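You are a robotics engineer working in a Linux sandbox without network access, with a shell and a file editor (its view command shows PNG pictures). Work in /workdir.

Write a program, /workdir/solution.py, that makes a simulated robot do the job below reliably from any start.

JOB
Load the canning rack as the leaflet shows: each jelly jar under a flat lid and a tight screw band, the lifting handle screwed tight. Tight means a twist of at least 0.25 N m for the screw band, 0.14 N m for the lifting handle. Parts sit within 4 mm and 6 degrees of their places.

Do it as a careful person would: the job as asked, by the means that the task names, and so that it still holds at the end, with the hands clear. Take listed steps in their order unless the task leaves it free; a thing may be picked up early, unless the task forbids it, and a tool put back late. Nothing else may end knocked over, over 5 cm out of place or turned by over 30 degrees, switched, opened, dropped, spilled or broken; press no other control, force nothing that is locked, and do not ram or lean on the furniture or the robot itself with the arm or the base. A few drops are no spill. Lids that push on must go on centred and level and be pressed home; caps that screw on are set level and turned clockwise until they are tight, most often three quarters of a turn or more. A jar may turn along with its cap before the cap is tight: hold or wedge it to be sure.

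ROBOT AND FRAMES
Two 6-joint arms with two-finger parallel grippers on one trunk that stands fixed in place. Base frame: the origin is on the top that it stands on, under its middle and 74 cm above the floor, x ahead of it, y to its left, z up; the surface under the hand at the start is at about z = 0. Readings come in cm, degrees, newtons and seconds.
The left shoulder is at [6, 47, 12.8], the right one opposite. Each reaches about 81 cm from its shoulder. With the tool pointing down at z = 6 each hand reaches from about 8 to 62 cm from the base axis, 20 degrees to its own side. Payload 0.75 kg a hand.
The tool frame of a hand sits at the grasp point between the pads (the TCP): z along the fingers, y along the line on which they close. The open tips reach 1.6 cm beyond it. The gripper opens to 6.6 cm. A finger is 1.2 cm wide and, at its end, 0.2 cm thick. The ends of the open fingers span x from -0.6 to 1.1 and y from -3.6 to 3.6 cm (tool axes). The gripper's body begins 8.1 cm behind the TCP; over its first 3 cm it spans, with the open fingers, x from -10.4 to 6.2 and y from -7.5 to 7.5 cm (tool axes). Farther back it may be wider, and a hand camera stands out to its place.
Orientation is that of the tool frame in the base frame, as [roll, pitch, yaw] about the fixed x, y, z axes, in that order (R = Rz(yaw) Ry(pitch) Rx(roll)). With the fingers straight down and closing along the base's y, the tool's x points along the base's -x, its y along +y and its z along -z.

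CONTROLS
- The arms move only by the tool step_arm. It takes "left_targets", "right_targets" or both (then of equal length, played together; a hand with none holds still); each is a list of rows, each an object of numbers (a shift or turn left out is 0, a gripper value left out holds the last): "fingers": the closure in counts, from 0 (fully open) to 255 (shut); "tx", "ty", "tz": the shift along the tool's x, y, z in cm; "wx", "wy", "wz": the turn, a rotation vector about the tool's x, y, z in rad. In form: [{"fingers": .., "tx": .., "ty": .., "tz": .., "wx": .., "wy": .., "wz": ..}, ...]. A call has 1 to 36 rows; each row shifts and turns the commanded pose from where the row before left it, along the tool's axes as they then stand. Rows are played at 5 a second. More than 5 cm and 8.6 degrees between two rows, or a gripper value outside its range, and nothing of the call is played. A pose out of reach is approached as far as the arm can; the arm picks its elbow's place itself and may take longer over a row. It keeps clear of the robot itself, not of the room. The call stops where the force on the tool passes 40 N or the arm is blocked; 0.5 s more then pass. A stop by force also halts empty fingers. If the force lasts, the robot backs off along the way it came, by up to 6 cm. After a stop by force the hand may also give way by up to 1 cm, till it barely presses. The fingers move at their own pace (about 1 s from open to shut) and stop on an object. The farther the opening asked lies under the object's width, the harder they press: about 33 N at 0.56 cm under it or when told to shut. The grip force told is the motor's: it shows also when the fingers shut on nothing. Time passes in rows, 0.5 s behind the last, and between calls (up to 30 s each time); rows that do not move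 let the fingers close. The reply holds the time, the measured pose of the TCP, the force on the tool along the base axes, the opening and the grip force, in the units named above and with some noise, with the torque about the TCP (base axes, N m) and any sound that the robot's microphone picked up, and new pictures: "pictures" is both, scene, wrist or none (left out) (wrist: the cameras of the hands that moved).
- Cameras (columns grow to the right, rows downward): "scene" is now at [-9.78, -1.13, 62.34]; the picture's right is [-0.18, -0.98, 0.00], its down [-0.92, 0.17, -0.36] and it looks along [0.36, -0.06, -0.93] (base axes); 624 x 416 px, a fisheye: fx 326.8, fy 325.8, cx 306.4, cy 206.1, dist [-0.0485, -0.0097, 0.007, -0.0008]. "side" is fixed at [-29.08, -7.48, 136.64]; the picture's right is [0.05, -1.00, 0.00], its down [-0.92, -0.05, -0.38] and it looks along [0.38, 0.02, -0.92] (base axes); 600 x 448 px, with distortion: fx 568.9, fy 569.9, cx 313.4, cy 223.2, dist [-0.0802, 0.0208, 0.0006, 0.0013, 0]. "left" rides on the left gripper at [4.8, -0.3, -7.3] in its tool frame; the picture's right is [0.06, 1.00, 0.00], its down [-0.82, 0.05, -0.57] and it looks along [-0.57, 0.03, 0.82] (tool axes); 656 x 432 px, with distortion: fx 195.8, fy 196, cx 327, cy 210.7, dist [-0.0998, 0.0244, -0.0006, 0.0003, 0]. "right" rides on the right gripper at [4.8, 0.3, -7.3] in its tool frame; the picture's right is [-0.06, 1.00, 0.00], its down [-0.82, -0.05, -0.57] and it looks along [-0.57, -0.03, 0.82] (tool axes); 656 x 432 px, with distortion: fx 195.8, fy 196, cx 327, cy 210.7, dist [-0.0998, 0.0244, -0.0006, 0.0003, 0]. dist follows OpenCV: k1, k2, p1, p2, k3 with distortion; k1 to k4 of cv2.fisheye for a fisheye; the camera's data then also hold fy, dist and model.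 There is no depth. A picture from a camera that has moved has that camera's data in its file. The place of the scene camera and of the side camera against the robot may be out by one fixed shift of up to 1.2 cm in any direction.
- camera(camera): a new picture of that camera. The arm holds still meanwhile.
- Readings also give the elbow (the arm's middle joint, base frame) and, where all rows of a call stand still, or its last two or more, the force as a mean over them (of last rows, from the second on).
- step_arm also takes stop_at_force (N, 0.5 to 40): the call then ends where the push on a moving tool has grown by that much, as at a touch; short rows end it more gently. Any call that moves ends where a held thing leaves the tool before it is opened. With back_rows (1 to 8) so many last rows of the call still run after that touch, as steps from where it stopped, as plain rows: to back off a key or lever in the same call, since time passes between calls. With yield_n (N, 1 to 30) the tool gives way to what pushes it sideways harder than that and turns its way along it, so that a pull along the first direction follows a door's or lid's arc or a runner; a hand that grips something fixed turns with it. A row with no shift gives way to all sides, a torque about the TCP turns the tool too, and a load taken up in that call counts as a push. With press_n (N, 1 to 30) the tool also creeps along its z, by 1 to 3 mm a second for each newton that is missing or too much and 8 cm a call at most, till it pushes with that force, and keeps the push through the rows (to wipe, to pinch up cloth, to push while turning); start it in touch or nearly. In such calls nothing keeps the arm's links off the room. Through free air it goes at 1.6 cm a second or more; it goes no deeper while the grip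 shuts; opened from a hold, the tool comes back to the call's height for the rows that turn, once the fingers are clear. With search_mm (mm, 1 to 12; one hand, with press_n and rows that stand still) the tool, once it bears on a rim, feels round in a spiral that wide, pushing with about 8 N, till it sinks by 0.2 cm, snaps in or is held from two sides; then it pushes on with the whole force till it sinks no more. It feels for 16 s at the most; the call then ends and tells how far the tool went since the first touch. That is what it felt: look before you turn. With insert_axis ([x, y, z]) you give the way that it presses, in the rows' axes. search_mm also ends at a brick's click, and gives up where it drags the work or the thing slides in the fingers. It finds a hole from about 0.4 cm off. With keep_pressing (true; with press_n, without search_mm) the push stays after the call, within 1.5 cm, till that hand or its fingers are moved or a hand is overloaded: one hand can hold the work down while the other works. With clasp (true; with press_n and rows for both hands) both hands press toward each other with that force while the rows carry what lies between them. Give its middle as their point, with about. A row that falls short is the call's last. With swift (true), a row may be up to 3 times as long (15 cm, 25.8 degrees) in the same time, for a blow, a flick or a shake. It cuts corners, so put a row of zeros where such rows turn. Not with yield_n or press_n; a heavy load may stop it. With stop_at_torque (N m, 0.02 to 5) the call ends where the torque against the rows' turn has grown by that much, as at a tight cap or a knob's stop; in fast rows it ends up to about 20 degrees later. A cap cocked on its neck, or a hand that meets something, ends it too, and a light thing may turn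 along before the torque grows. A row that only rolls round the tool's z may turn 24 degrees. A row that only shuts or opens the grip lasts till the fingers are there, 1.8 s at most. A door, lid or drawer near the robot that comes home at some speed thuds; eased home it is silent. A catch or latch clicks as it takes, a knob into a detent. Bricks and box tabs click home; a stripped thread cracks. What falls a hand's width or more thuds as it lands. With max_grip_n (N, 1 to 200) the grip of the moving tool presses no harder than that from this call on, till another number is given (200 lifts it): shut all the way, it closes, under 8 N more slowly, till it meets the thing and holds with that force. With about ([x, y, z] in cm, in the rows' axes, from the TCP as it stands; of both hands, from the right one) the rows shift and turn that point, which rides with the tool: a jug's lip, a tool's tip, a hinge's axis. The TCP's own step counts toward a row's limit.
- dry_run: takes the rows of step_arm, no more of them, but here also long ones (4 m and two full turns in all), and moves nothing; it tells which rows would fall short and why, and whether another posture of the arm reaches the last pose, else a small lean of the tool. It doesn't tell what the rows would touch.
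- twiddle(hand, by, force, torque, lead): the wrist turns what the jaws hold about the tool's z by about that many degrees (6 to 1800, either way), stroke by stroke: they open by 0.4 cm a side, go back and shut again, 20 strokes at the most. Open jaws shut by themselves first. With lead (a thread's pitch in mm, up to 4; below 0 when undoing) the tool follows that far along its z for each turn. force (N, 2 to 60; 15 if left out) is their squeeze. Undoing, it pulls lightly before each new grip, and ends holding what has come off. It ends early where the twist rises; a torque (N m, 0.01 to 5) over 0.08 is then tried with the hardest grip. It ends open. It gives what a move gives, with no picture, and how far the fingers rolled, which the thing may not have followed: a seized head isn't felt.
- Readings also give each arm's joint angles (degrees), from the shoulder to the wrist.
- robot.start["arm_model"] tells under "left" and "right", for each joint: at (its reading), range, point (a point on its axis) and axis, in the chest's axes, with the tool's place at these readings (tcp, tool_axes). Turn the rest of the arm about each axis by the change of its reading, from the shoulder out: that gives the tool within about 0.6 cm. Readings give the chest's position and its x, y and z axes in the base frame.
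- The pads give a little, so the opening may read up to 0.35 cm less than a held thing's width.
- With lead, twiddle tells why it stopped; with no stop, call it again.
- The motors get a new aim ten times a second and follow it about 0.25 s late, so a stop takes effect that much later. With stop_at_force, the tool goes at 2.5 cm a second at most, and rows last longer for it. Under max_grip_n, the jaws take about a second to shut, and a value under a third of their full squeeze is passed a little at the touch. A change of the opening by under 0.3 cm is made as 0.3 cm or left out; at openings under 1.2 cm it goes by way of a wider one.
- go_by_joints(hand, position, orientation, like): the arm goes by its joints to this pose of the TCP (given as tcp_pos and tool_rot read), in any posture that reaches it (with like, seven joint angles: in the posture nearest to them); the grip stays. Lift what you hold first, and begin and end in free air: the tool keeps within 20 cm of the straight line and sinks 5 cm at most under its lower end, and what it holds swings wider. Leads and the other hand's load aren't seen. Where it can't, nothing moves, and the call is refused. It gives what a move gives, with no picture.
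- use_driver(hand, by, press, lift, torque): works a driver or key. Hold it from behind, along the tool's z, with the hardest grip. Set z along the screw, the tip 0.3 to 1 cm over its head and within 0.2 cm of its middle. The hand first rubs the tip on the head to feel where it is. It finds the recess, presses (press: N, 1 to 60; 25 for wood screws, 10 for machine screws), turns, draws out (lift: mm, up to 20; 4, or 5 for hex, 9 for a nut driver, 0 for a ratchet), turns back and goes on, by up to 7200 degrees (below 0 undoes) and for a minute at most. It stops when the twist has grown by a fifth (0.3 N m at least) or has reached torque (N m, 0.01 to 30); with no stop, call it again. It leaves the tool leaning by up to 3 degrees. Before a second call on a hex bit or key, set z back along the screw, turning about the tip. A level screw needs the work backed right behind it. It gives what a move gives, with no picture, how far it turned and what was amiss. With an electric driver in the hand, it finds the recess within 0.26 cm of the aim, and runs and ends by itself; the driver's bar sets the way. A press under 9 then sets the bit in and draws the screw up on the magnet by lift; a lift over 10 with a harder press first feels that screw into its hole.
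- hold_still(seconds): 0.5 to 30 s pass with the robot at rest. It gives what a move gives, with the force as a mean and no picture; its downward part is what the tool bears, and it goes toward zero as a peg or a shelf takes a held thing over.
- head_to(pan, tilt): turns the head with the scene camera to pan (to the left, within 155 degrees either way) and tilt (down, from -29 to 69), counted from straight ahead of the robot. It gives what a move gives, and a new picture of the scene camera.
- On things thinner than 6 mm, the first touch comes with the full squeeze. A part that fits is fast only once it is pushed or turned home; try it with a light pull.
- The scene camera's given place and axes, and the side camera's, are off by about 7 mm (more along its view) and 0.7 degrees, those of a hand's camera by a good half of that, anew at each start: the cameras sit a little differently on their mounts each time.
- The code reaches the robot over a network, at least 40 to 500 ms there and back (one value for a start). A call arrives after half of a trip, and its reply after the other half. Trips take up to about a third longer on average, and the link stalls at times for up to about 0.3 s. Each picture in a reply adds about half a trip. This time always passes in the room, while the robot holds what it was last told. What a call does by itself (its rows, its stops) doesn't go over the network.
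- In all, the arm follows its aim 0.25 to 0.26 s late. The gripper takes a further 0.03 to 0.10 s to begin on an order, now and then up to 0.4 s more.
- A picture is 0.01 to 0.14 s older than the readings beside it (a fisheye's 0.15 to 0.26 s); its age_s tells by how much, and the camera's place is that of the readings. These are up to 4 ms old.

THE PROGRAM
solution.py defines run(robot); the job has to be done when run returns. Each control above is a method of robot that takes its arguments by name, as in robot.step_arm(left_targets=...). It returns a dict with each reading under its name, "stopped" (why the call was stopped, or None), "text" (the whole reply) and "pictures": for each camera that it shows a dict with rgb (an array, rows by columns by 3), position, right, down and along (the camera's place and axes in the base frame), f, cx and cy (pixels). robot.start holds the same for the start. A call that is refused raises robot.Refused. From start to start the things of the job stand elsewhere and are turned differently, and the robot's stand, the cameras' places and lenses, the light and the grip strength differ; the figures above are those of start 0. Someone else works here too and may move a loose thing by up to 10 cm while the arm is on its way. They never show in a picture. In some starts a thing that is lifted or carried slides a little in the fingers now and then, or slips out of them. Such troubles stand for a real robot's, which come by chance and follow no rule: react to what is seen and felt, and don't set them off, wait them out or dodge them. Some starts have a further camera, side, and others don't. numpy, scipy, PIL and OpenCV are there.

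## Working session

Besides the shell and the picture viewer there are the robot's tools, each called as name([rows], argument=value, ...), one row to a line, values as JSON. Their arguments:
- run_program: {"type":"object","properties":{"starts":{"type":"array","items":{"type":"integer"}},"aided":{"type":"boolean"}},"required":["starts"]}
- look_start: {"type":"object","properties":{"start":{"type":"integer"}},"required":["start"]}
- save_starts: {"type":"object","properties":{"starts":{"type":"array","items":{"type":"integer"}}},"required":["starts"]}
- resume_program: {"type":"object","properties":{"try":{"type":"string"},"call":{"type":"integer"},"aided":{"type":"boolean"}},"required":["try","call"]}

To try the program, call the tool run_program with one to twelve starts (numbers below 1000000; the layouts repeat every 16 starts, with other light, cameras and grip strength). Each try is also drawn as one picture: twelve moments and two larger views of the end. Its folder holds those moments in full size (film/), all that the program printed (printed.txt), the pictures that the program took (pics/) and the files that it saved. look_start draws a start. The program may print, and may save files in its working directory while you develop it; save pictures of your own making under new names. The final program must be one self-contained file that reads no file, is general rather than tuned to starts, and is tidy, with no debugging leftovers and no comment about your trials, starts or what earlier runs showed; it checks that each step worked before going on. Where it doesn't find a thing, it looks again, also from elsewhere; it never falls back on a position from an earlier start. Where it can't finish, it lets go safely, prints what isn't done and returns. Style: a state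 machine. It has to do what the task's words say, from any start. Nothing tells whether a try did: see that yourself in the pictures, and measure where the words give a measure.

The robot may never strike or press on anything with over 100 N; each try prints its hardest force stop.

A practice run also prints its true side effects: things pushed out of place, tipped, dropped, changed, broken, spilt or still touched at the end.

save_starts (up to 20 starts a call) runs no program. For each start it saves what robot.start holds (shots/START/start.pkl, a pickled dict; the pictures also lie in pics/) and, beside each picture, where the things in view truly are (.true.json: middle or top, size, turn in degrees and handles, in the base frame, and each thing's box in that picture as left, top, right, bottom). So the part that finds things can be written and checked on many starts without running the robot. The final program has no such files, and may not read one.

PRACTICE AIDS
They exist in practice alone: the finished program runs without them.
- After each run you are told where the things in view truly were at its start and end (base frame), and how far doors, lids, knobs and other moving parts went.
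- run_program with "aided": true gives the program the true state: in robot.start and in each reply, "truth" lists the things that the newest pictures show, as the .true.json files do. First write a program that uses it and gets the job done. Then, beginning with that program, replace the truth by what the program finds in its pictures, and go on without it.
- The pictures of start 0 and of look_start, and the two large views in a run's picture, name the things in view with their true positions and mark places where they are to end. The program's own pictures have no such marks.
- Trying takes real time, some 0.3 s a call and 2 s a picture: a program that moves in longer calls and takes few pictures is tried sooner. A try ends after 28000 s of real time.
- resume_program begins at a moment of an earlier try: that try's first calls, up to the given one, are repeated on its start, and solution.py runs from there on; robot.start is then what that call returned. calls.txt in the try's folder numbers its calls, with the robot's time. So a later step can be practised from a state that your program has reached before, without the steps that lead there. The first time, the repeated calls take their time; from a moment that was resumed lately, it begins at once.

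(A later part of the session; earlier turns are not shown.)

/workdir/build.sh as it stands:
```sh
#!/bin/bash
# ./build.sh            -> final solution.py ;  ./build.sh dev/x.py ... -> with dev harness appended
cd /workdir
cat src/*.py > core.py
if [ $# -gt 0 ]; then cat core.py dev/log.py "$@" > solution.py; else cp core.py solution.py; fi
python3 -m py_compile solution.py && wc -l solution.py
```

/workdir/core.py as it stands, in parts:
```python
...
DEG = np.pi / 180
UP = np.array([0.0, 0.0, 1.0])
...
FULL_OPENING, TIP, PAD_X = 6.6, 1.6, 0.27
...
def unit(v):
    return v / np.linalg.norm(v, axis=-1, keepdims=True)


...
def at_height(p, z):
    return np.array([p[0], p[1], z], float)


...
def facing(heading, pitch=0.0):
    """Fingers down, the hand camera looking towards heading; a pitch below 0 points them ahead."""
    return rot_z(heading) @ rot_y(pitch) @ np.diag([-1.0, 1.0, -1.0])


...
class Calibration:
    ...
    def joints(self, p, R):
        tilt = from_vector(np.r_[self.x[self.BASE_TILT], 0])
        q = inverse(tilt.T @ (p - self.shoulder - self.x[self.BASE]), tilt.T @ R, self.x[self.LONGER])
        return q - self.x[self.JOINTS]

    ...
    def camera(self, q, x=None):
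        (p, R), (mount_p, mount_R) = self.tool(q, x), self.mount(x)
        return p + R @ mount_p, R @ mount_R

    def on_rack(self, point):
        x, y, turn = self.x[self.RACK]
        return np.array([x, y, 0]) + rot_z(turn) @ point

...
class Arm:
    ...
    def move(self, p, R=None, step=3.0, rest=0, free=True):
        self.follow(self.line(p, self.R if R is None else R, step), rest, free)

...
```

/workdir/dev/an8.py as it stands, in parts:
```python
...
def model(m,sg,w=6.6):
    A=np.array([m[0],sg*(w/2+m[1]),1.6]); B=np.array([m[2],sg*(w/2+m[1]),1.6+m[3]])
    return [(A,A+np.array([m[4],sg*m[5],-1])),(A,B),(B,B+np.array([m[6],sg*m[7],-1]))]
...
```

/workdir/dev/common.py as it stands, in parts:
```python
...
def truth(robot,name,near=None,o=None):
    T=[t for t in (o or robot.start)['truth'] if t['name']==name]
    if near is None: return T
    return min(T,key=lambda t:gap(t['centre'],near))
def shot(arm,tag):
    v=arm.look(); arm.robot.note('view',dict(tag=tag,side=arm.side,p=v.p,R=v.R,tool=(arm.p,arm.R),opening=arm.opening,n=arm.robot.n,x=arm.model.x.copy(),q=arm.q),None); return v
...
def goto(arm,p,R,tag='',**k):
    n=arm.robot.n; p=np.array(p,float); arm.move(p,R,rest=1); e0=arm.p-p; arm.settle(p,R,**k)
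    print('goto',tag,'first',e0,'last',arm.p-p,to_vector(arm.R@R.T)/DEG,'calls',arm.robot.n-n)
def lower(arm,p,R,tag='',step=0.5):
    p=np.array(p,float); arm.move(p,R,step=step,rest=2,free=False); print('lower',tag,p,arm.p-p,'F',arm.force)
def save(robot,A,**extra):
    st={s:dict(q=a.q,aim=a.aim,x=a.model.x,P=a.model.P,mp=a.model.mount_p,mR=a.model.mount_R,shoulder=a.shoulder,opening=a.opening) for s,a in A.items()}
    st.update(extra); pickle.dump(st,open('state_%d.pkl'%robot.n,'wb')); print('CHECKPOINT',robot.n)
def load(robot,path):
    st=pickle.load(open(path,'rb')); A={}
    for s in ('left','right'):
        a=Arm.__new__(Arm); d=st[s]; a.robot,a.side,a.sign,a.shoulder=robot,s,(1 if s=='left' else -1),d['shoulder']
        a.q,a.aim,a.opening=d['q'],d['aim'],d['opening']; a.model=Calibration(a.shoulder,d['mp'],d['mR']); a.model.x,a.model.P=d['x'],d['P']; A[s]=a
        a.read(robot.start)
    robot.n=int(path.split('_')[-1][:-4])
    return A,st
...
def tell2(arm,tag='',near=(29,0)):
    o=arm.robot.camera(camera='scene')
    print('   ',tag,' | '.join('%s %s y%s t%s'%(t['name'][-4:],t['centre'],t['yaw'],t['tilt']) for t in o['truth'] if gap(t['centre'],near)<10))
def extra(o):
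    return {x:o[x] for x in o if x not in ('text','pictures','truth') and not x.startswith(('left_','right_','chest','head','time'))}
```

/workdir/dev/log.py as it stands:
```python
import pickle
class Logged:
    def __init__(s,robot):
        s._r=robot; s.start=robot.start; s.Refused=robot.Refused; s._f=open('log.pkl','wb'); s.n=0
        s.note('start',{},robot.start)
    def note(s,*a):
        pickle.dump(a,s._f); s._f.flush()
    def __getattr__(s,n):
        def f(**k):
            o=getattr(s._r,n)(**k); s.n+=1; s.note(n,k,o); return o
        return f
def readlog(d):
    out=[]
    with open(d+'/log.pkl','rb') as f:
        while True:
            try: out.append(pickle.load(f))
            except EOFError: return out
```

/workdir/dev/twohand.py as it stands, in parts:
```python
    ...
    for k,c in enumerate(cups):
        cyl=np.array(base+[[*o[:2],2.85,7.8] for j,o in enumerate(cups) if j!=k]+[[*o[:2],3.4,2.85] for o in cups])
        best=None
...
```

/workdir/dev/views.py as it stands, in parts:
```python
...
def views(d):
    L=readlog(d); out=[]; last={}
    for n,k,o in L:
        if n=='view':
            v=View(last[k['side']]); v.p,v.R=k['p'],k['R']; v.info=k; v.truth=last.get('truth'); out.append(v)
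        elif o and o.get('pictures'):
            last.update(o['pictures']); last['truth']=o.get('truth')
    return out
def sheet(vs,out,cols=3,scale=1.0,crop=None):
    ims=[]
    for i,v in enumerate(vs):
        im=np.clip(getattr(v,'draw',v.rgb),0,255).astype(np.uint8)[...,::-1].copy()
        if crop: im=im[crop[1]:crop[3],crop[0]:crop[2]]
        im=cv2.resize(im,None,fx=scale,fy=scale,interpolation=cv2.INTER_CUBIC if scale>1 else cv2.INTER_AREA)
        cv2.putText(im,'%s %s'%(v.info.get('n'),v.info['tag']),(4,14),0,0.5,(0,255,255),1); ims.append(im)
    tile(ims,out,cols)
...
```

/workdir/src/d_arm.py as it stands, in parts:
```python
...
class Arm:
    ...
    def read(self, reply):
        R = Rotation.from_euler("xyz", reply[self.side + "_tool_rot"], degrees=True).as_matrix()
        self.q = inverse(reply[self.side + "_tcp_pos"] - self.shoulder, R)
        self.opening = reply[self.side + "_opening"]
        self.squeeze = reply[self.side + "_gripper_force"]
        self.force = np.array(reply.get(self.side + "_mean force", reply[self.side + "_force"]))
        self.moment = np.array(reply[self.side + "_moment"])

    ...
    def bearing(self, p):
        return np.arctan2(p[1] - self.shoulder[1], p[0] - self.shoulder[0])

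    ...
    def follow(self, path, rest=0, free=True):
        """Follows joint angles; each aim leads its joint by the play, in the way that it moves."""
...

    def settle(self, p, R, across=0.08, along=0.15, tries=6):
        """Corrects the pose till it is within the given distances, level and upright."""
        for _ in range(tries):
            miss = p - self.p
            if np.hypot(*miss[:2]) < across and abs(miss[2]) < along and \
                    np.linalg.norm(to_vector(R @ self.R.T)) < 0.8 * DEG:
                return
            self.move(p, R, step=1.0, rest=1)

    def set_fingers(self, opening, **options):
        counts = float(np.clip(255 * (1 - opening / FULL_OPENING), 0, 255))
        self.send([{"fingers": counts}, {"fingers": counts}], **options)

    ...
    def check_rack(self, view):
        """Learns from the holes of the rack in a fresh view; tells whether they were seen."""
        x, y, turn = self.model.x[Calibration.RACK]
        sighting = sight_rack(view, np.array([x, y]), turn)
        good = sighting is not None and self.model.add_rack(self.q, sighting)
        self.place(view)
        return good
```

```bash
cd /workdir && sed -i 's/\[\*o\[:2\],3.4,2.85\]/[*o[:2],3.4,2.0]/' dev/twohand.py && time timeout 570 python3 dev/twohand.py
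```

```text
1026
0 0 [24.2 -4.6] (array([  1.1,  -1. ,   1.5,   0.8,   2.3,  90. ,  20. , -20. ,  60. ]), array([  51.5,   20.5,  133.6,  131.2,   51.1, -159.6]))
0 1 [24.2  4.6] (array([   1.1,    1. ,    0.8,    1.4,    1.8, -100. ,   20. ,    0. ,   60. ]), array([ -47. ,   22.9,  128.3, -113.8,   55.1,  152. ]))
0 2 [33.4 -4.6] (array([  1.1,  -1. ,   0.8,   1.3,   1.7,  80. ,  25. , -40. ,  60. ]), array([  44.7,   22.5,  123.2,  125.4,   40. , -149.5]))
0 3 [33.4  4.6] (array([  1.4,   1. ,   1.5,   1.2,   1.9, -90. ,  20. ,  40. ,  50. ]), array([ -39.9,   27.2,  119.1, -113.3,   51.8,  147.1]))
1 0 [30.7  5.8] (array([  1.4,  -1. ,   1.1,   1.2,   2.3, 100. ,  20. , -20. ,  60. ]), array([  50. ,   36.8,   98.8,  104.9,   48.2, -134. ]))
1 1 [30.3 15. ] (array([  1.3,   1. ,   1.5,   1. ,   2.2, -90. ,  20. ,  20. ,  60. ]), array([ -27.3,   18.7,  137.7, -107.2,   60.9,  156. ]))
1 2 [39.9  6.2] (array([  1.2,  -1. ,   1.5,   0.9,   2.3,  90. ,  20. , -40. ,  60. ]), array([  44.8,   42.5,   87. ,  103.3,   43.2, -126.9]))
1 3 [39.5 15.4] (array([   0.8,    1. ,    1.5,    0.5,    2.6, -120. ,   20. ,    0. ,   50. ]), array([-18.7,  39.3,  93.6, -67.8,  84.4, 133.8]))
2 0 [ 26.9 -12.9] (array([  1.1,  -1. ,   0.9,   0.8,   1.7,  90. ,  25. , -20. ,  60. ]), array([  36.1,   13.7,  140.7,  112.2,   52.3, -153.8]))
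2 1 [27.1 -3.7] (array([  1.3,   1. ,   1.5,   1. ,   2. , -90. ,  20. ,  20. ,  60. ]), array([ -55.9,   29.4,  114.5, -129. ,   42.6,  150.8]))
2 2 [ 36.1 -13.1] (array([  1.1,  -1. ,   1.5,   0.8,   1.9, 110. ,  20. ,   0. ,  60. ]), array([  22.9,   32. ,  108.8,   79.2,   72.8, -138.7]))
2 3 [36.3 -3.9] (array([  1.4,   1. ,   1.5,   1.1,   2. , -90. ,  20. ,  40. ,  60. ]), array([ -46. ,   36.6,   99.3, -110.7,   44.3,  136.1]))
3 0 [27.1 -3.6] (array([  1.1,  -1. ,   0.9,   1.2,   2.1, 110. ,  25. ,   0. ,  50. ]), array([  43.1,   26.8,  114.4,   90.9,   56.5, -136.3]))
3 1 [25.1  5.4] (array([  1.5,   1. ,   1.5,   1.2,   2.1, -80. ,  20. ,  20. ,  50. ]), array([ -54.8,   18.7,  137.7, -148.1,   49.2,  167. ]))
3 2 [36.1 -1.6] (array([  1.1,  -1. ,   1.5,   0.8,   2.2, 100. ,  20. , -20. ,  60. ]), array([  38. ,   35.1,  102.4,   96.4,   56.6, -134.4]))
3 3 [34.1  7.4] (array([   1.1,    1. ,    1.5,    0.8,    2.1, -100. ,   20. ,   20. ,   60. ]), array([-32.9,  29.3, 114.7, -96.2,  60.5, 141.5]))
4 0 [ 29.6 -14.9] (array([  1.1,  -1. ,   0.9,   0.8,   1.7,  90. ,  25. , -20. ,  60. ]), array([  29.4,   15. ,  138.2,  104.6,   54.7, -151.2]))
4 1 [29.6 -5.7] (array([  1.3,   1. ,   1.5,   1.2,   1.8, -90. ,  20. ,  20. ,  60. ]), array([ -54.6,   32.9,  106.9, -123.8,   40.9,  145.2]))
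4 2 [ 38.8 -14.9] (array([  0.8,  -1. ,   1.5,   0.5,   2.2, 110. ,  20. ,   0. ,  50. ]), array([  19.2,   34.3,  104. ,   75.8,   75.7, -136.7]))
4 3 [38.8 -5.7] (array([  1.1,   1. ,   1.5,   0.9,   2.2, -90. ,  20. ,  40. ,  60. ]), array([ -45.3,   40.7,   90.6, -105.6,   43.3,  129.7]))
5 0 [22.   5.5] (array([  1.1,  -1. ,   1.5,   0.8,   1.8,  60. ,  20. , -40. ,  60. ]), array([  80. ,   27.7,  118. , -149. ,   38.7,  162. ]))
5 1 [21.2 14.7] (array([  1.1,   1. ,   1.3,   1.4,   1.6, -90. ,  20. ,   0. ,  60. ]), array([ -40. ,   12.4,  153. , -124.7,   61.1,  167.2]))
5 2 [31.2  6.3] (array([  1.1,  -1. ,   0.9,   1.4,   1.9,  90. ,  20. , -40. ,  60. ]), array([  53.3,   34.7,  103.2,  120.4,   40.6, -142. ]))
5 3 [30.4 15.5] (array([   1.1,    1. ,    1.5,    0.8,    1.8, -100. ,   20. ,    0. ,   60. ]), array([-23.9,  21.6, 131.1, -92.7,  66. , 150.9]))
6 0 [26.8  3.9] (array([  1.1,  -1. ,   1.5,   0.8,   2.1,  80. ,  20. , -40. ,  60. ]), array([  61.2,   27.7,  118.1,  150.8,   38.4, -163. ]))
6 1 [26.8 13.1] (array([   1.1,    1. ,    0.8,    1.4,    1.8, -100. ,   20. ,    0. ,   60. ]), array([ -31.2,   19.6,  135.6, -100.7,   63.1,  154. ]))
6 2 [36.   3.9] (array([  1.1,  -1. ,   1.5,   0.8,   2. , 100. ,  20. , -20. ,  60. ]), array([  43.5,   39.9,   92.4,   97. ,   52.1, -128.6]))
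6 3 [36.  13.1] (array([   1. ,    1. ,    1.5,    0.8,    1.5, -100. ,   20. ,    0. ,   60. ]), array([-23.7,  28. , 117.3, -89.3,  65.9, 142.7]))
7 0 [24.2 -4.6] (array([  1.1,  -1. ,   0.8,   1.4,   1.8, 100. ,  20. ,   0. ,  60. ]), array([  47. ,   22.9,  128.3,  113.8,   55.1, -152. ]))
7 1 [24.2  4.6] (array([   1.1,    1. ,    0.8,    1.4,    1.8, -100. ,   20. ,    0. ,   60. ]), array([ -47. ,   22.9,  128.3, -113.8,   55.1,  152. ]))
7 2 [33.4 -4.6] (array([  1.1,  -1. ,   0.8,   1.3,   1.7,  80. ,  25. , -40. ,  60. ]), array([  44.7,   22.5,  123.2,  125.4,   40. , -149.5]))
7 3 [33.4  4.6] (array([  1.4,   1. ,   1.5,   1.2,   1.9, -90. ,  20. ,  40. ,  50. ]), array([ -39.9,   27.2,  119.1, -113.3,   51.8,  147.1]))
8 0 [24.2  5.4] (array([  1.1,  -1. ,   1.3,   1. ,   1.7,  80. ,  20. , -20. ,  60. ]), array([  65.9,   27.9,  117.6,  157.7,   37. , -166.8]))
8 1 [24.2 14.6] (array([   1.1,    1. ,    0.8,    1.4,    1.9, -100. ,   20. ,    0. ,   60. ]), array([ -31.4,   16.9,  141.9, -102.6,   63.7,  158. ]))
8 2 [33.4  5.4] (array([  1.1,  -1. ,   0.9,   1.1,   1.8,  90. ,  25. , -40. ,  50. ]), array([  50.8,   34. ,  100. ,  107.8,   37. , -130.9]))
8 3 [33.4 14.6] (array([   1.1,    1. ,    1.5,    0.8,    2.1, -110. ,   20. ,    0. ,   60. ]), array([-22.4,  28.5, 116.3, -80. ,  72.4, 142.8]))
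9 0 [23.   5.8] (array([  1.2,  -1. ,   1.1,   1.4,   1.7, 100. ,  20. ,   0. ,  60. ]), array([  58.6,   31.2,  110.5,  118.8,   45.1, -144.7]))
9 1 [22.6 15. ] (array([  1.1,   1. ,   1.5,   0.8,   2. , -90. ,  20. ,  20. ,  60. ]), array([ -37.1,   13.1,  151.2, -121.1,   61.1,  165.7]))
9 2 [32.2  6.2] (array([  1.2,  -1. ,   1.1,   1.2,   1.8,  90. ,  25. , -40. ,  50. ]), array([  52.7,   34. ,  100.1,  109.8,   35.7, -131.8]))
9 3 [31.8 15.4] (array([   1.1,    1. ,    1.5,    0.8,    2.2, -110. ,   20. ,    0. ,   60. ]), array([-22.2,  26.4, 120.7, -80.6,  72.1, 145.3]))
10 0 [27.2  6.6] (array([  1.1,  -1. ,   1.1,   0.8,   2.2,  80. ,  20. , -40. ,  60. ]), array([  62.6,   30.6,  111.9,  150.7,   35.2, -161.5]))
10 1 [27.4 15.8] (array([   1.2,    1. ,    0.9,    1.4,    1.8, -100. ,   20. ,    0. ,   60. ]), array([-25.8,  18.9, 137.3, -96.1,  65.4, 154.7]))
10 2 [36.4  6.4] (array([  1.2,  -1. ,   1. ,   0.9,   2.1,  90. ,  20. , -40. ,  60. ]), array([  48.1,   39.2,   93.8,  109.9,   41.9, -133. ]))
10 3 [36.6 15.6] (array([   0.8,    1. ,    1. ,    0.6,    2.3, -110. ,   20. ,    0. ,   50. ]), array([-19.3,  31.5, 110. , -76.7,  74.9, 139.8]))
11 0 [ 23.8 -10. ] (array([  1.1,  -1. ,   1.5,   0.8,   2.1,  90. ,  20. , -20. ,  60. ]), array([  44.5,   16.6,  142.7,  126.4,   56.4, -162.3]))
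11 1 [23.8 -0.8] (array([  1.1,   1. ,   1.5,   0.8,   2.2, -90. ,  20. ,  20. ,  60. ]), array([ -57.8,   24.7,  124.4, -135.3,   45.4,  157.4]))
11 2 [ 33. -10.] (array([  1.1,  -1. ,   1.5,   0.8,   2. , 120. ,  20. ,   0. ,  60. ]), array([  28.7,   34.4,  103.8,   75.4,   76.1, -136.7]))
11 3 [33.  -0.8] (array([  1.5,   1. ,   1.5,   1.2,   2.1, -90. ,  20. ,  40. ,  50. ]), array([ -46.3,   31. ,  110.9, -116.6,   46.5,  144.1]))
12 0 [ 21.1 -13.3] (array([  0.9,  -1. ,   1.2,   0.8,   1.5,  90. ,  25. , -20. ,  60. ]), array([  44.8,    8.9,  150.3,  124.7,   51.6, -161.2]))
12 1 [21.5 -4.1] (array([   1.3,    1. ,    1.1,    1.4,    1.8, -100. ,   20. ,    0. ,   60. ]), array([ -59.3,   28.7,  115.9, -121.9,   46.3,  148.4]))
12 2 [ 30.3 -13.7] (array([  1.1,  -1. ,   1.5,   0.8,   2.2,  90. ,  20. , -20. ,  60. ]), array([  29.5,   19.2,  136.5,  109. ,   59.9, -155.6]))
12 3 [30.7 -4.5] (array([  1.4,   1. ,   1.5,   1.2,   2.1, -90. ,  20. ,  40. ,  50. ]), array([ -52.3,   32.6,  107.5, -121.5,   42.3,  144.4]))
13 0 [ 25.4 -10.6] (array([  1.1,  -1. ,   0.9,   1.2,   1.7, 100. ,  25. ,   0. ,  50. ]), array([  38.2,   16.8,  134.4,  102.2,   54.8, -148.8]))
13 1 [24.3 -1.5] (array([  1.4,   1. ,   1.1,   1.2,   2.2, -90. ,  20. ,  20. ,  60. ]), array([ -57.8,   25.6,  122.4, -134.6,   44.7,  156.4]))
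13 2 [34.5 -9.5] (array([  1.1,  -1. ,   1.1,   1.4,   1.7,  90. ,  20. , -40. ,  60. ]), array([  32.2,   25.1,  123.7,  107.5,   56.5, -148.2]))
13 3 [33.4 -0.4] (array([  1.2,   1. ,   1.5,   0.9,   2.3, -80. ,  20. ,  40. ,  60. ]), array([ -49.5,   28.6,  116. , -134.1,   41.6,  153.8]))
14 0 [25.9 -4.3] (array([  1.2,  -1. ,   1. ,   1.4,   1.8, 100. ,  20. ,   0. ,  60. ]), array([  45.3,   24.4,  125.1,  111. ,   55.2, -149.7]))
14 1 [25.5  4.9] (array([  1.2,   1. ,   1.5,   0.9,   2.3, -90. ,  20. ,  20. ,  60. ]), array([ -49.1,   21.1,  132.3, -128. ,   51.4,  158. ]))
14 2 [35.1 -3.9] (array([  1.5,  -1. ,   1.3,   1.2,   2. ,  90. ,  20. , -40. ,  50. ]), array([  39. ,   29.1,  115.1,  110.9,   51.4, -144.4]))
14 3 [34.7  5.3] (array([  1.4,   1. ,   1.5,   1.2,   2. , -90. ,  20. ,  40. ,  50. ]), array([ -37.7,   27.9,  117.6, -110.6,   52.6,  145.7]))
15 0 [24.2  0.4] (array([  1.1,  -1. ,   1.5,   0.8,   2.2,  90. ,  20. , -20. ,  60. ]), array([  56.9,   24.6,  124.6,  134.3,   45.9, -157.1]))
15 1 [24.2  9.6] (array([   1.1,    1. ,    0.8,    1.4,    1.9, -100. ,   20. ,    0. ,   60. ]), array([ -40.1,   19.6,  135.8, -109.3,   59.5,  155.2]))
15 2 [33.4  0.4] (array([  1.1,  -1. ,   0.8,   1.2,   1.8,  80. ,  25. , -40. ,  60. ]), array([  50.1,   26.8,  114.5,  127.7,   34.8, -146.9]))
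15 3 [33.4  9.6] (array([  1.3,   1. ,   1.5,   1.1,   1.8, -90. ,  20. ,  40. ,  50. ]), array([ -33.1,   24. ,  125.9, -109.1,   56.4,  149.8]))
real	0m21.451s
user	0m20.933s
sys	0m0.716s
```

```bash
cd /workdir && python3 - <<'E'
s=open('src/d_arm.py').read()
s=s.replace('''    def settle(self''','''    def swing(self, p, R, rest=0):
        """Goes to a pose by turning all joints evenly."""
        goal = self.model.joints(p, R)
        self.follow(np.linspace(self.q, goal, int(np.max(np.abs(goal - self.q)) / (5 * DEG)) + 2)[1:], rest)

    def settle(self''')
open('src/d_arm.py','w').write(s)
E
cat > dev/x4.py <<'E'
def pose(c,z,az,e,grip=0.9):
    R=facing(az,e-np.pi/2); return at_height(c,z)-R@[PAD_X,0,grip],R
def run(robot):
    robot=Logged(robot); A,st=load(robot,'/workdir/runs/010_start0/state_220.pkl'); L,Rr=A['left'],A['right']
    c=np.array([24.2,-4.5,0])
    p,R=pose(c,4.4,90*DEG,22*DEG); back=unit(at_height(R[:,2],0))
    Rr.swing(p-back*12+UP*12,R,rest=1); v=shot(Rr,'holder high'); print(Rr.check_rack(v))
    goto(Rr,p-back*7+UP*3,R); shot(Rr,'holder mid'); goto(Rr,p-back*5,R); shot(Rr,'holder low')
    lower(Rr,p,R); Rr.settle(p,R,0.12,0.15); shot(Rr,'holder at'); tell2(Rr)
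    Rr.set_fingers(0); print('holder',Rr.opening,Rr.squeeze,Rr.force,Rr.moment); shot(Rr,'holder grips'); tell2(Rr)
    az=L.bearing(c)+10*DEG; e=55*DEG
    p,R=pose(c,7.1,az,e)
    L.swing(p-R[:,2]*8,R,rest=1); goto(L,p-R[:,2]*4,R); shot(L,'turner near'); lower(L,p,R); L.settle(p,R,0.1,0.12); shot(L,'turner at')
    L.set_fingers(0); print('turner',L.opening,L.squeeze,L.force,L.moment); shot(L,'turner grips'); tell2(L)
    save(robot,A)
    for k in range(1,13):
        L.follow([L.model.joints(*pose(c,7.1,az-k*3*DEG,e))],rest=2,free=False)
        pp,RR=L.p,L.R; o=robot.hold_still(seconds=0.5); L.read(o); Rr.read(o)
        print(k*3,'az %.1f'%((np.arctan2(RR[1,2],RR[0,2])-az)/DEG),'pt',pp+RR@[PAD_X,0,.9],'F',L.force,'M',L.moment,'t6 %.2f'%(L.moment@RR[:,2]),'| H F',Rr.force,'M',Rr.moment,extra(o)); tell2(L)
    shot(L,'turned')
    save(robot,A)
E
./build.sh dev/common.py dev/x4.py
```

```text
629 solution.py
```

resume_program(try="010_start0", call=220, aided=true)

```text
start 0: the program ran to its end; ended at 387 s after 73 calls; force stops 0; side effects: jel jar2 is still touched; jel band2 is still touched; picture: runs/011_start0/film.png
truly, at the start (base frame, cm): canning rack middle [28.8, 0.0, 1.7], turned -90.0 degrees; homemade jelly jar middle [23.5, 41.8, 3.3], turned 177.0 degrees; flat lid middle [31.1, -15.4, 1.7], turned -91.0 degrees; homemade jelly jar middle [18.1, 31.9, 3.3], turned 58.0 degrees; flat lid middle [30.9, -23.4, 1.7], turned -91.0 degrees; homemade jelly jar middle [23.1, 17.6, 3.3], turned -145.0 degrees; flat lid middle [30.7, -31.4, 1.7], turned -91.0 degrees; homemade jelly jar middle [35.4, 18.2, 3.3], turned 0.0 degrees; flat lid middle [30.5, -39.4, 1.7], turned -91.0 degrees; screw band middle [40.0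, -19.7, 0.7], turned 70.0 degrees; screw band middle [0.4, -23.9, 0.7], turned -41.0 degrees; screw band middle [16.0, -16.5, 0.7], turned -64.0 degrees; screw band middle [20.3, -47.8, 0.7], turned 54.0 degrees; lifting handle middle [12.0, 5.2, 1.5], turned -96.0 degrees; lid board middle [30.8, -27.4, 0.7], turned -91.0 degrees; leaflet middle [59.4, 3.3, 13.3], turned -84.0 degrees
truly, at the end (base frame, cm): canning rack middle [29.1, 0.0, 1.7], turned -89.0 degrees; homemade jelly jar middle [23.5, 41.8, 3.3], turned 177.0 degrees; flat lid middle [24.9, -5.5, 7.6], turned 48.0 degrees; homemade jelly jar middle [18.1, 31.9, 3.3], turned 58.0 degrees; homemade jelly jar middle [24.8, -5.1, 4.3], turned 17.0 degrees; flat lid middle [30.7, -31.4, 1.7], turned -91.0 degrees; homemade jelly jar middle [35.4, 18.2, 3.3], turned 0.0 degrees; flat lid middle [30.5, -39.4, 1.7], turned -91.0 degrees; screw band middle [40.0, -19.7, 0.7], turned 70.0 degrees; screw band middle [0.4, -23.9, 0.7], turned -41.0 degrees; screw band middle [24.8, -5.5, 7.3], turned -176.0 degrees; screw band middle [20.3, -47.8, 0.7], turned 54.0 degrees; lifting handle middle [12.0, 5.2, 1.5], turned -96.0 degrees; lid board middle [30.8, -27.4, 0.7], turned -91.0 degrees; leaflet middle [59.4, 3.3, 13.3], turned -84.0 degrees
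-89.0 t0 |  lid [24.9, -4.8, 7.4] y56.0 t1 |  jar [24.7, -4.8, 4.1] y24.0 t1 | band [24.8, -4.8, 7.0] y-168.0 t1
15 az -14.6 pt [24.6  -4.35  7.29] F [-1.38  3.78 10.71] M [ 0.03 -0.16  0.79] t6 -0.55 | H F [-0.7  -4.39 -0.17] M [-0.02  0.13 -0.87] {'stopped': None}
     rack [29.1, 0.0, 1.7] y-89.0 t0 |  lid [24.9, -4.8, 7.4] y55.0 t2 |  jar [24.7, -4.8, 4.1] y23.0 t2 | band [24.8, -4.8, 7.1] y-169.0 t2
18 az -17.7 pt [24.66 -4.31  7.32] F [-9.12 23.69  7.19] M [-0.14 -0.37  0.86] t6 -0.52 | H F [-1.64 -7.93 -0.04] M [-0.21  0.28 -0.89] {'stopped': None}
     rack [29.1, 0.0, 1.7] y-89.0 t0 |  lid [24.9, -4.9, 7.4] y54.0 t3 |  jar [24.7, -4.8, 4.1] y23.0 t3 | band [24.8, -4.9, 7.1] y-170.0 t3
21 az -21.0 pt [24.7  -4.28  7.36] F [-6.58 19.71 12.02] M [ 0.31 -0.03  0.69] t6 -0.52 | H F [-1.65 -9.4  -0.18] M [-0.22  0.29 -0.89] {'stopped': None}
     rack [29.1, 0.0, 1.7] y-89.0 t0 |  lid [24.9, -5.0, 7.5] y54.0 t3 |  jar [24.8, -4.8, 4.1] y22.0 t3 | band [24.9, -5.0, 7.1] y-171.0 t3
24 az -24.0 pt [24.76 -4.16  7.34] F [-7.86 23.5  11.26] M [-0.1  -0.46  0.63] t6 -0.26 | H F [-1.06 -9.74  0.12] M [-0.1   0.39 -0.69] {'stopped': None}
     rack [29.1, 0.0, 1.7] y-89.0 t0 |  lid [24.9, -5.0, 7.5] y54.0 t4 |  jar [24.8, -4.9, 4.2] y22.0 t4 | band [24.9, -5.0, 7.1] y-171.0 t4
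27 az -26.9 pt [24.8  -4.25  7.42] F [-6.27 25.    9.84] M [-0.01 -0.3   0.45] t6 -0.20 | H F [ -1.13 -12.56  -0.95] M [-0.13  0.3  -0.52] {'stopped': None}
     rack [29.1, 0.0, 1.7] y-89.0 t0 |  lid [24.9, -5.3, 7.5] y52.0 t6 |  jar [24.8, -4.9, 4.2] y20.0 t6 | band [24.8, -5.2, 7.2] y-173.0 t6
30 az -29.5 pt [24.83 -4.33  7.44] F [-6.3  24.43  8.47] M [-0.07 -0.38  0.62] t6 -0.29 | H F [ -1.74 -11.72  -1.42] M [ 0.01  0.23 -0.62] {'stopped': None}
     rack [29.1, 0.0, 1.7] y-89.0 t0 |  lid [24.9, -5.4, 7.6] y50.0 t7 |  jar [24.8, -5.0, 4.3] y19.0 t7 | band [24.8, -5.3, 7.2] y-174.0 t7
33 az -32.1 pt [24.86 -4.28  7.47] F [-5.85 23.03  8.56] M [-0.07 -0.27  0.81] t6 -0.51 | H F [ -1.83 -11.83  -1.8 ] M [ 0.06  0.16 -0.69] {'stopped': None}
     rack [29.1, 0.0, 1.7] y-89.0 t0 |  lid [24.9, -5.4, 7.6] y50.0 t7 |  jar [24.8, -5.0, 4.3] y18.0 t7 | band [24.8, -5.4, 7.2] y-175.0 t7
36 az -35.1 pt [24.91 -4.32  7.48] F [-6.27 25.03  9.39] M [-0.02 -0.24  0.78] t6 -0.50 | H F [ -2.39 -11.99  -0.99] M [ 0.02  0.15 -0.75] {'stopped': None}
     rack [29.1, 0.0, 1.7] y-89.0 t0 |  lid [24.9, -5.5, 7.6] y48.0 t8 |  jar [24.8, -5.0, 4.3] y17.0 t8 | band [24.8, -5.5, 7.3] y-176.0 t8
CHECKPOINT 293
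```

```bash
cd /workdir && cat runs/011_start0/printed.txt | cut -c1-220; python3 -c "
import sys; sys.path.insert(0,'dev')
from views import *
V=views('runs/011_start0'); sheet(V,'pics/a.png')"
```

```text
True
goto  first [-0.09  0.12 -0.04] last [-0.06  0.02 -0.01] [0.03 0.27 0.03] calls 6
goto  first [-0.08  0.03  0.06] last [ 0.01 -0.06 -0.1 ] [-0.32  0.03 -0.33] calls 3
lower  [24.2  -5.23  4.99] [ 0.11 -0.11 -0.16] F [-4.77 -8.03  3.86]
     rack [28.8, 0.0, 1.7] y-90.0 t0 |  lid [24.3, -4.5, 7.3] y58.0 t0 |  jar [24.2, -4.5, 4.0] y25.0 t0 | band [24.2, -4.5, 7.0] y-163.0 t0
holder 5.48 33.2 [-0.35  0.74 -2.67] [0.1  0.03 0.11]
     rack [28.8, 0.0, 1.7] y-90.0 t0 |  lid [24.4, -4.5, 7.4] y58.0 t0 |  jar [24.3, -4.5, 4.1] y25.0 t0 | band [24.3, -4.5, 7.1] y-163.0 t0
goto  first [-0.21 -0.05 -0.11] last [ 0.01  0.01 -0.03] [ 0.2  -0.03  0.27] calls 2
lower  [24.05 -4.24  7.99] [0.26 0.15 0.43] F [-6.97 25.85  7.31]
turner 5.48 32.7 [-0.95  6.6  12.65] [ 0.35  0.07 -0.04]
     rack [29.1, 0.0, 1.7] y-89.0 t0 |  lid [24.6, -4.8, 7.3] y58.0 t0 |  jar [24.6, -4.8, 4.0] y25.0 t0 | band [24.5, -4.8, 7.0] y-163.0 t0
CHECKPOINT 256
3 az -2.4 pt [24.47 -4.6   7.35] F [-2.29  2.68 14.55] M [0.54 0.09 0.4 ] t6 -0.23 | H F [-0.68 -6.97  0.26] M [ 0.03 -0.03 -0.4 ] {'stopped': None}
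     rack [29.1, 0.0, 1.7] y-89.0 t0 |  lid [24.7, -4.8, 7.3] y57.0 t0 |  jar [24.6, -4.8, 4.0] y24.0 t0 | band [24.7, -4.8, 7.0] y-164.0 t0
6 az -5.8 pt [24.57 -4.58  7.37] F [  2.88 -11.27   3.41] M [0.41 0.08 0.56] t6 -0.40 | H F [-0.46 -3.66 -0.5 ] M [ 0.08  0.06 -0.53] {'stopped': None}
     rack [29.1, 0.0, 1.7] y-89.0 t0 |  lid [24.8, -4.8, 7.4] y56.0 t1 |  jar [24.7, -4.8, 4.1] y24.0 t1 | band [24.7, -4.8, 7.0] y-166.0 t1
9 az -8.8 pt [24.59 -4.55  7.35] F [ 0.88 -6.18 12.12] M [0.41 0.14 0.81] t6 -0.65 | H F [-0.84 -4.49  0.  ] M [ 0.09  0.03 -0.78] {'stopped': None}
     rack [29.1, 0.0, 1.7] y-89.0 t0 |  lid [24.8, -4.8, 7.4] y56.0 t1 |  jar [24.7, -4.8, 4.0] y24.0 t1 | band [24.8, -4.8, 7.0] y-167.0 t1
12 az -11.5 pt [24.6  -4.45  7.33] F [-1.97  3.19  6.7 ] M [-0.37 -0.19  0.75] t6 -0.57 | H F [-0.6  -2.43 -0.54] M [ 0.11  0.11 -0.75] {'stopped': None}
     rack [29.1, 0.0, 1.7] y-89.0 t0 |  lid [24.9, -4.8, 7.4] y56.0 t1 |  jar [24.7, -4.8, 4.1] y24.0 t1 | band [24.8, -4.8, 7.0] y-168.0 t1
15 az -14.6 pt [24.6  -4.35  7.29] F [-1.38  3.78 10.71] M [ 0.03 -0.16  0.79] t6 -0.55 | H F [-0.7  -4.39 -0.17] M [-0.02  0.13 -0.87] {'stopped': None}
     rack [29.1, 0.0, 1.7] y-89.0 t0 |  lid [24.9, -4.8, 7.4] y55.0 t2 |  jar [24.7, -4.8, 4.1] y23.0 t2 | band [24.8, -4.8, 7.1] y-169.0 t2
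18 az -17.7 pt [24.66 -4.31  7.32] F [-9.12 23.69  7.19] M [-0.14 -0.37  0.86] t6 -0.52 | H F [-1.64 -7.93 -0.04] M [-0.21  0.28 -0.89] {'stopped': None}
     rack [29.1, 0.0, 1.7] y-89.0 t0 |  lid [24.9, -4.9, 7.4] y54.0 t3 |  jar [24.7, -4.8, 4.1] y23.0 t3 | band [24.8, -4.9, 7.1] y-170.0 t3
21 az -21.0 pt [24.7  -4.28  7.36] F [-6.58 19.71 12.02] M [ 0.31 -0.03  0.69] t6 -0.52 | H F [-1.65 -9.4  -0.18] M [-0.22  0.29 -0.89] {'stopped': None}
     rack [29.1, 0.0, 1.7] y-89.0 t0 |  lid [24.9, -5.0, 7.5] y54.0 t3 |  jar [24.8, -4.8, 4.1] y22.0 t3 | band [24.9, -5.0, 7.1] y-171.0 t3
24 az -24.0 pt [24.76 -4.16  7.34] F [-7.86 23.5  11.26] M [-0.1  -0.46  0.63] t6 -0.26 | H F [-1.06 -9.74  0.12] M [-0.1   0.39 -0.69] {'stopped': None}
     rack [29.1, 0.0, 1.7] y-89.0 t0 |  lid [24.9, -5.0, 7.5] y54.0 t4 |  jar [24.8, -4.9, 4.2] y22.0 t4 | band [24.9, -5.0, 7.1] y-171.0 t4
27 az -26.9 pt [24.8  -4.25  7.42] F [-6.27 25.    9.84] M [-0.01 -0.3   0.45] t6 -0.20 | H F [ -1.13 -12.56  -0.95] M [-0.13  0.3  -0.52] {'stopped': None}
     rack [29.1, 0.0, 1.7] y-89.0 t0 |  lid [24.9, -5.3, 7.5] y52.0 t6 |  jar [24.8, -4.9, 4.2] y20.0 t6 | band [24.8, -5.2, 7.2] y-173.0 t6
30 az -29.5 pt [24.83 -4.33  7.44] F [-6.3  24.43  8.47] M [-0.07 -0.38  0.62] t6 -0.29 | H F [ -1.74 -11.72  -1.42] M [ 0.01  0.23 -0.62] {'stopped': None}
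     rack [29.1, 0.0, 1.7] y-89.0 t0 |  lid [24.9, -5.4, 7.6] y50.0 t7 |  jar [24.8, -5.0, 4.3] y19.0 t7 | band [24.8, -5.3, 7.2] y-174.0 t7
33 az -32.1 pt [24.86 -4.28  7.47] F [-5.85 23.03  8.56] M [-0.07 -0.27  0.81] t6 -0.51 | H F [ -1.83 -11.83  -1.8 ] M [ 0.06  0.16 -0.69] {'stopped': None}
     rack [29.1, 0.0, 1.7] y-89.0 t0 |  lid [24.9, -5.4, 7.6] y50.0 t7 |  jar [24.8, -5.0, 4.3] y18.0 t7 | band [24.8, -5.4, 7.2] y-175.0 t7
36 az -35.1 pt [24.91 -4.32  7.48] F [-6.27 25.03  9.39] M [-0.02 -0.24  0.78] t6 -0.50 | H F [ -2.39 -11.99  -0.99] M [ 0.02  0.15 -0.75] {'stopped': None}
     rack [29.1, 0.0, 1.7] y-89.0 t0 |  lid [24.9, -5.5, 7.6] y48.0 t8 |  jar [24.8, -5.0, 4.3] y17.0 t8 | band [24.8, -5.5, 7.3] y-176.0 t8
CHECKPOINT 293
```

View /workdir/pics/a.png

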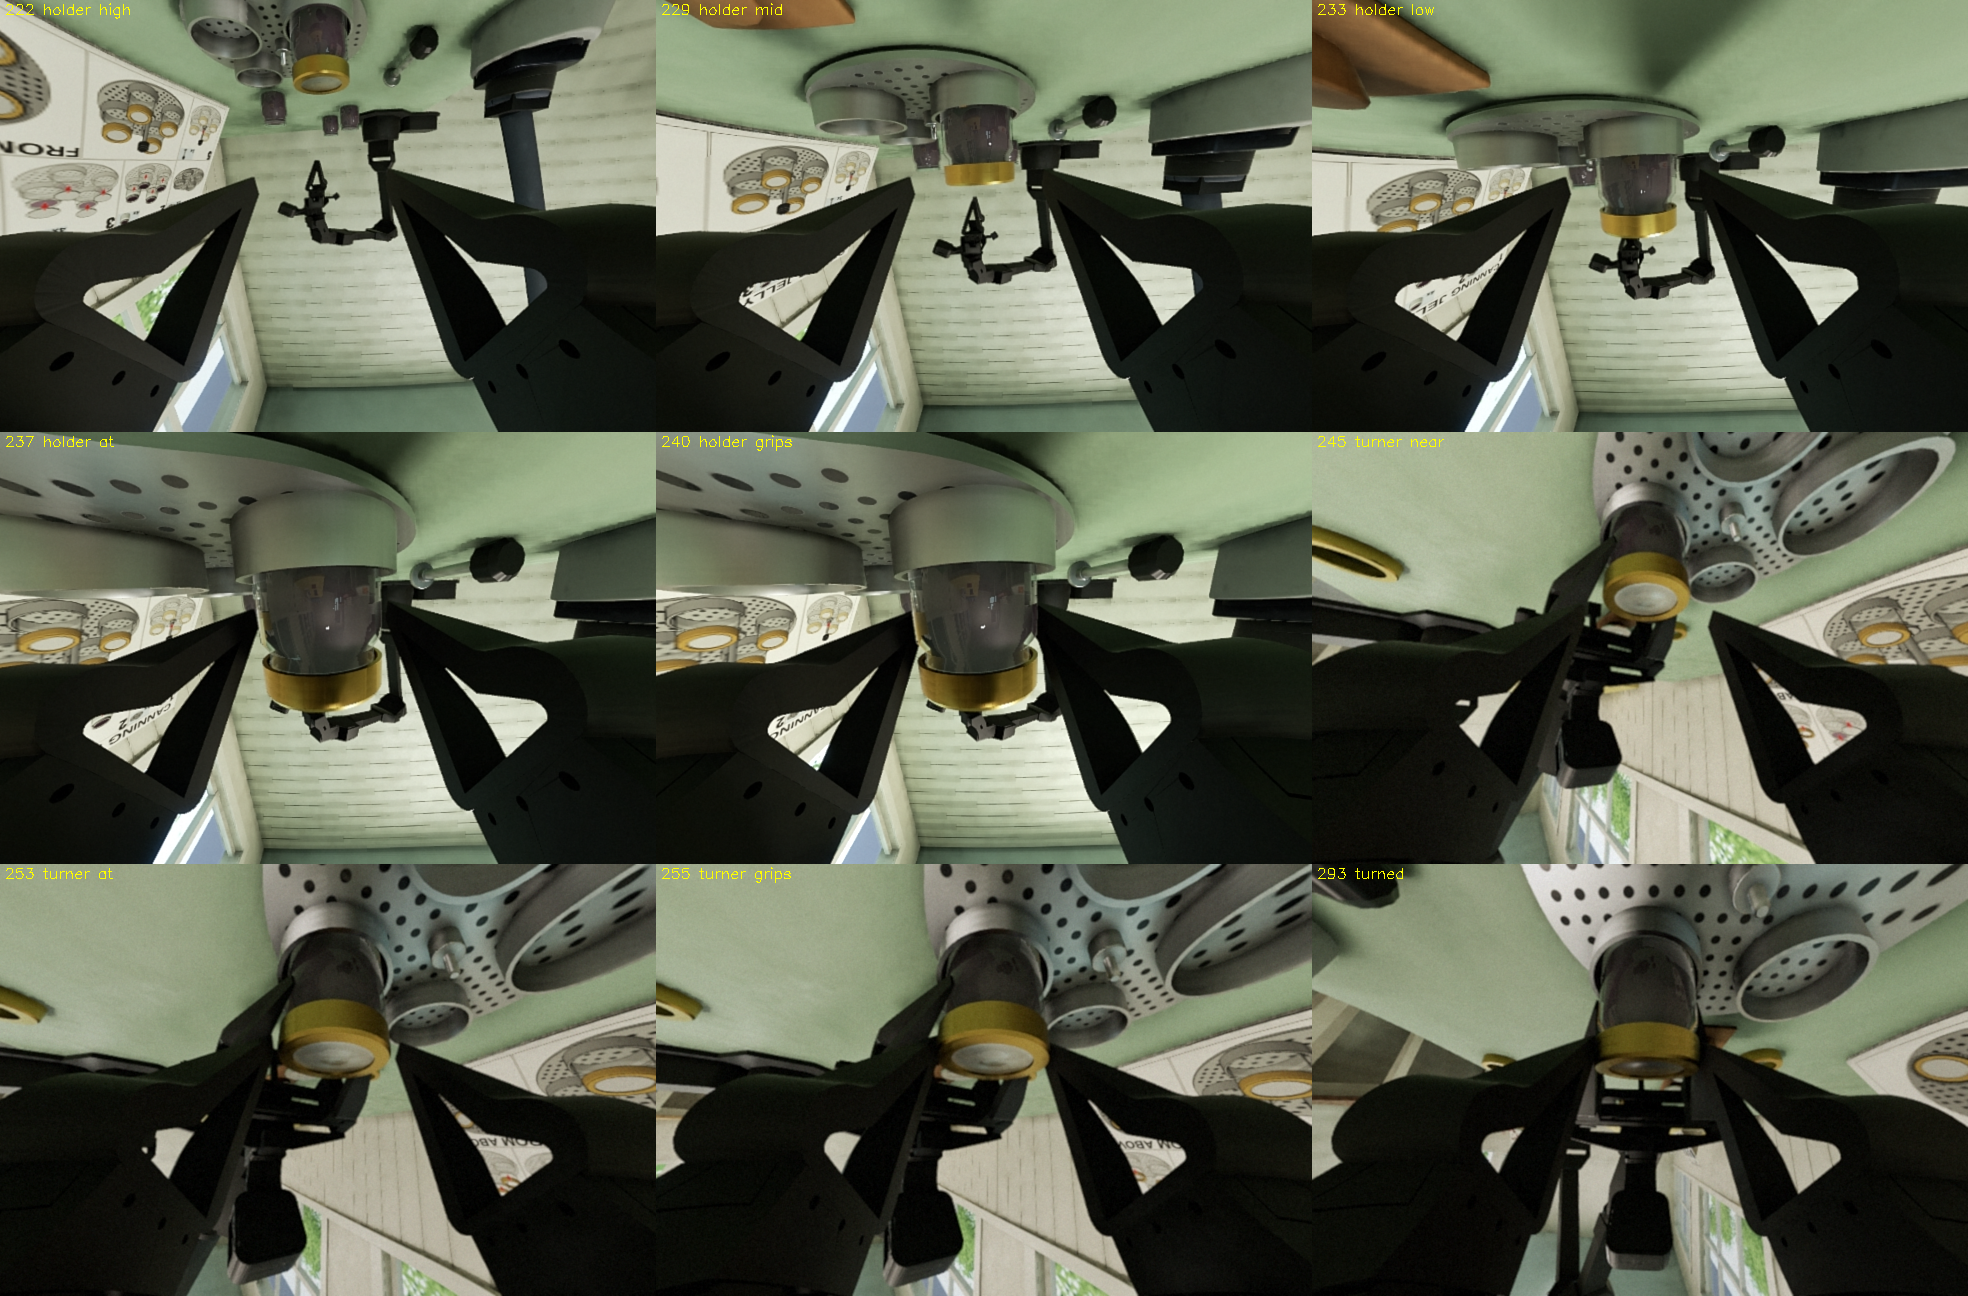

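```bash
cd /workdir && python3 -c "
import sys; sys.path.insert(0,'dev')
from views import *
L=readlog('runs/011_start0'); i=220
for n,k,o in L[1:]:
    if n in('view','other'): continue
    i+=1
    ex={x:o[x] for x in o if x not in ('text','pictures','truth','stopped') and not x.startswith(('left_','right_','chest','head','time'))}
    if ex and not all('allow' in x for x in ex): print(i,n,ex)
    if 243<i<257 and n=='step_arm': print(i,len(k.get('left_targets',[])),o['left_tcp_pos'],o['left_force'],o['right_tcp_pos'],o['right_force'])
"
```

```text
238 camera {'taken': ''}
241 camera {'taken': ''}
244 2 [22.25, -2.91, 11.84] [-1.9, 5.0, -6.6] [24.05, -5.08, 5.49] [1.9, 1.1, -0.6]
245 1 [22.28, -2.91, 11.88] [-1.2, 2.8, -6.1] [24.04, -5.08, 5.5] [1.1, 0.4, -0.5]
246 11 [23.58, -4.8, 9.02] [-8.0, 26.2, 7.5] [24.33, -5.33, 5.38] [3.0, -7.0, -0.2]
247 2 [23.57, -4.83, 8.99] [-2.2, 13.3, 14.9] [24.34, -5.35, 5.37] [2.1, -7.1, -0.7]
248 2 [23.56, -4.85, 8.98] [-0.4, 9.8, 18.0] [24.34, -5.37, 5.37] [3.3, -7.4, 0.2]
249 2 [23.55, -4.87, 8.95] [0.6, 8.9, 19.6] [24.33, -5.39, 5.37] [3.0, -8.5, -0.7]
250 2 [23.58, -4.88, 8.95] [-5.6, 30.9, 8.3] [24.32, -5.39, 5.37] [2.0, -8.9, -0.4]
251 2 [23.56, -4.92, 8.98] [-1.3, 10.3, 20.2] [24.32, -5.41, 5.37] [2.8, -10.8, 0.0]
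252 2 [23.55, -4.92, 8.97] [-1.1, 8.5, 17.5] [24.32, -5.42, 5.37] [1.6, -9.2, -0.4]
253 1 [23.55, -4.92, 8.97] [-1.2, 9.0, 17.3] [24.31, -5.42, 5.37] [1.4, -10.2, 0.1]
254 2 [23.42, -5.01, 8.86] [0.1, 6.7, 13.3] [24.27, -5.39, 5.37] [0.6, -6.9, 0.2]
255 1 [23.43, -5.01, 8.86] [-0.6, 6.6, 12.9] [24.27, -5.39, 5.37] [2.1, -7.1, 0.3]
256 camera {'taken': ''}
259 camera {'taken': ''}
262 camera {'taken': ''}
265 camera {'taken': ''}
268 camera {'taken': ''}
271 camera {'taken': ''}
274 camera {'taken': ''}
277 camera {'taken': ''}
280 camera {'taken': ''}
283 camera {'taken': ''}
286 camera {'taken': ''}
289 camera {'taken': ''}
292 camera {'taken': ''}
```

```bash
cd /workdir
cat > dev/x4.py <<'E'
def run(robot):
    robot=Logged(robot); A,st=load(robot,'/workdir/runs/010_start0/state_220.pkl'); L,Rr=A['left'],A['right']
    a=-96*DEG; u=np.array([np.cos(a),np.sin(a),0]); c=np.array([12,5.2,1.5]); g=c+u*1.15; G=np.array([PAD_X,0,.9])
    R=facing(a,20*DEG); p=g-R@G
    L.move(np.array([20,14,16.]),facing(a)); L.move(at_height(c,12),facing(a+60*DEG),rest=1); shot(L,'handle')
    goto(L,p-R[:,2]*8,R); shot(L,'handle'); L.set_fingers(4); goto(L,p-R[:,2]*3,R); shot(L,'handle')
    lower(L,p,R); shot(L,'handle low'); L.set_fingers(0); print(L.opening,L.squeeze); shot(L,'handle gripped')
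    L.move(p+UP*8,R,step=1.5); shot(L,'handle held'); tell2(L,near=c)
    s=np.array([24,17,0.]); R=facing(-110*DEG,-70*DEG); p=at_height(s,6.8)-R@G
    L.move(np.array([20,14,18.]),facing(a,0)); L.swing(p+UP*9,R); goto(L,p+UP*1.5,R); shot(L,'upright'); tell2(L,near=s)
    for dz in (0.6,0.2,0,-0.2): lower(L,p+UP*dz,R)
    tell2(L,near=s); L.set_fingers(5); shot(L,'stood'); tell2(L,near=s)
    L.move(p-R[:,2]*6,R,step=1); L.move(p-R[:,2]*6+UP*10,R); L.set_fingers(6.6); tell2(L,near=s)
    b=L.bearing(s); L.swing(at_height(s,20)-facing(b)[:,0]*-4,facing(b)); 
    o=robot.camera(camera='scene'); s=np.array(truth(robot,'lifting handle',s,o)['centre'])
    for h in (b+90*DEG,b):
        R=facing(h); p=at_height(s,10.2)-R@G; goto(L,p+UP*5,R); shot(L,'standing')
    lower(L,p,R); shot(L,'knob low'); L.set_fingers(0); print(L.opening,L.squeeze); shot(L,'knob gripped'); tell2(L,near=s)
    L.move(p+UP*9,R,step=1.5); shot(L,'knob held')
    c=L.model.on_rack([0,0,0]); R=facing(L.bearing(c)+160*DEG); p=at_height(c,10.2+3.4+1)-R@G
    L.move(at_height(s,17)+[3,-4,0],facing(b+160*DEG)); L.move(p+UP*1,R); v=shot(L,'over stud'); print(L.check_rack(v)); c=L.model.on_rack([0,0,0]); p=at_height(c,10.2+3.4+.6)-R@G
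    goto(L,p,R); shot(L,'over stud'); tell2(L)
    save(robot,A,p=p,R=R)
E
./build.sh dev/common.py dev/x4.py
```

```text
631 solution.py
```

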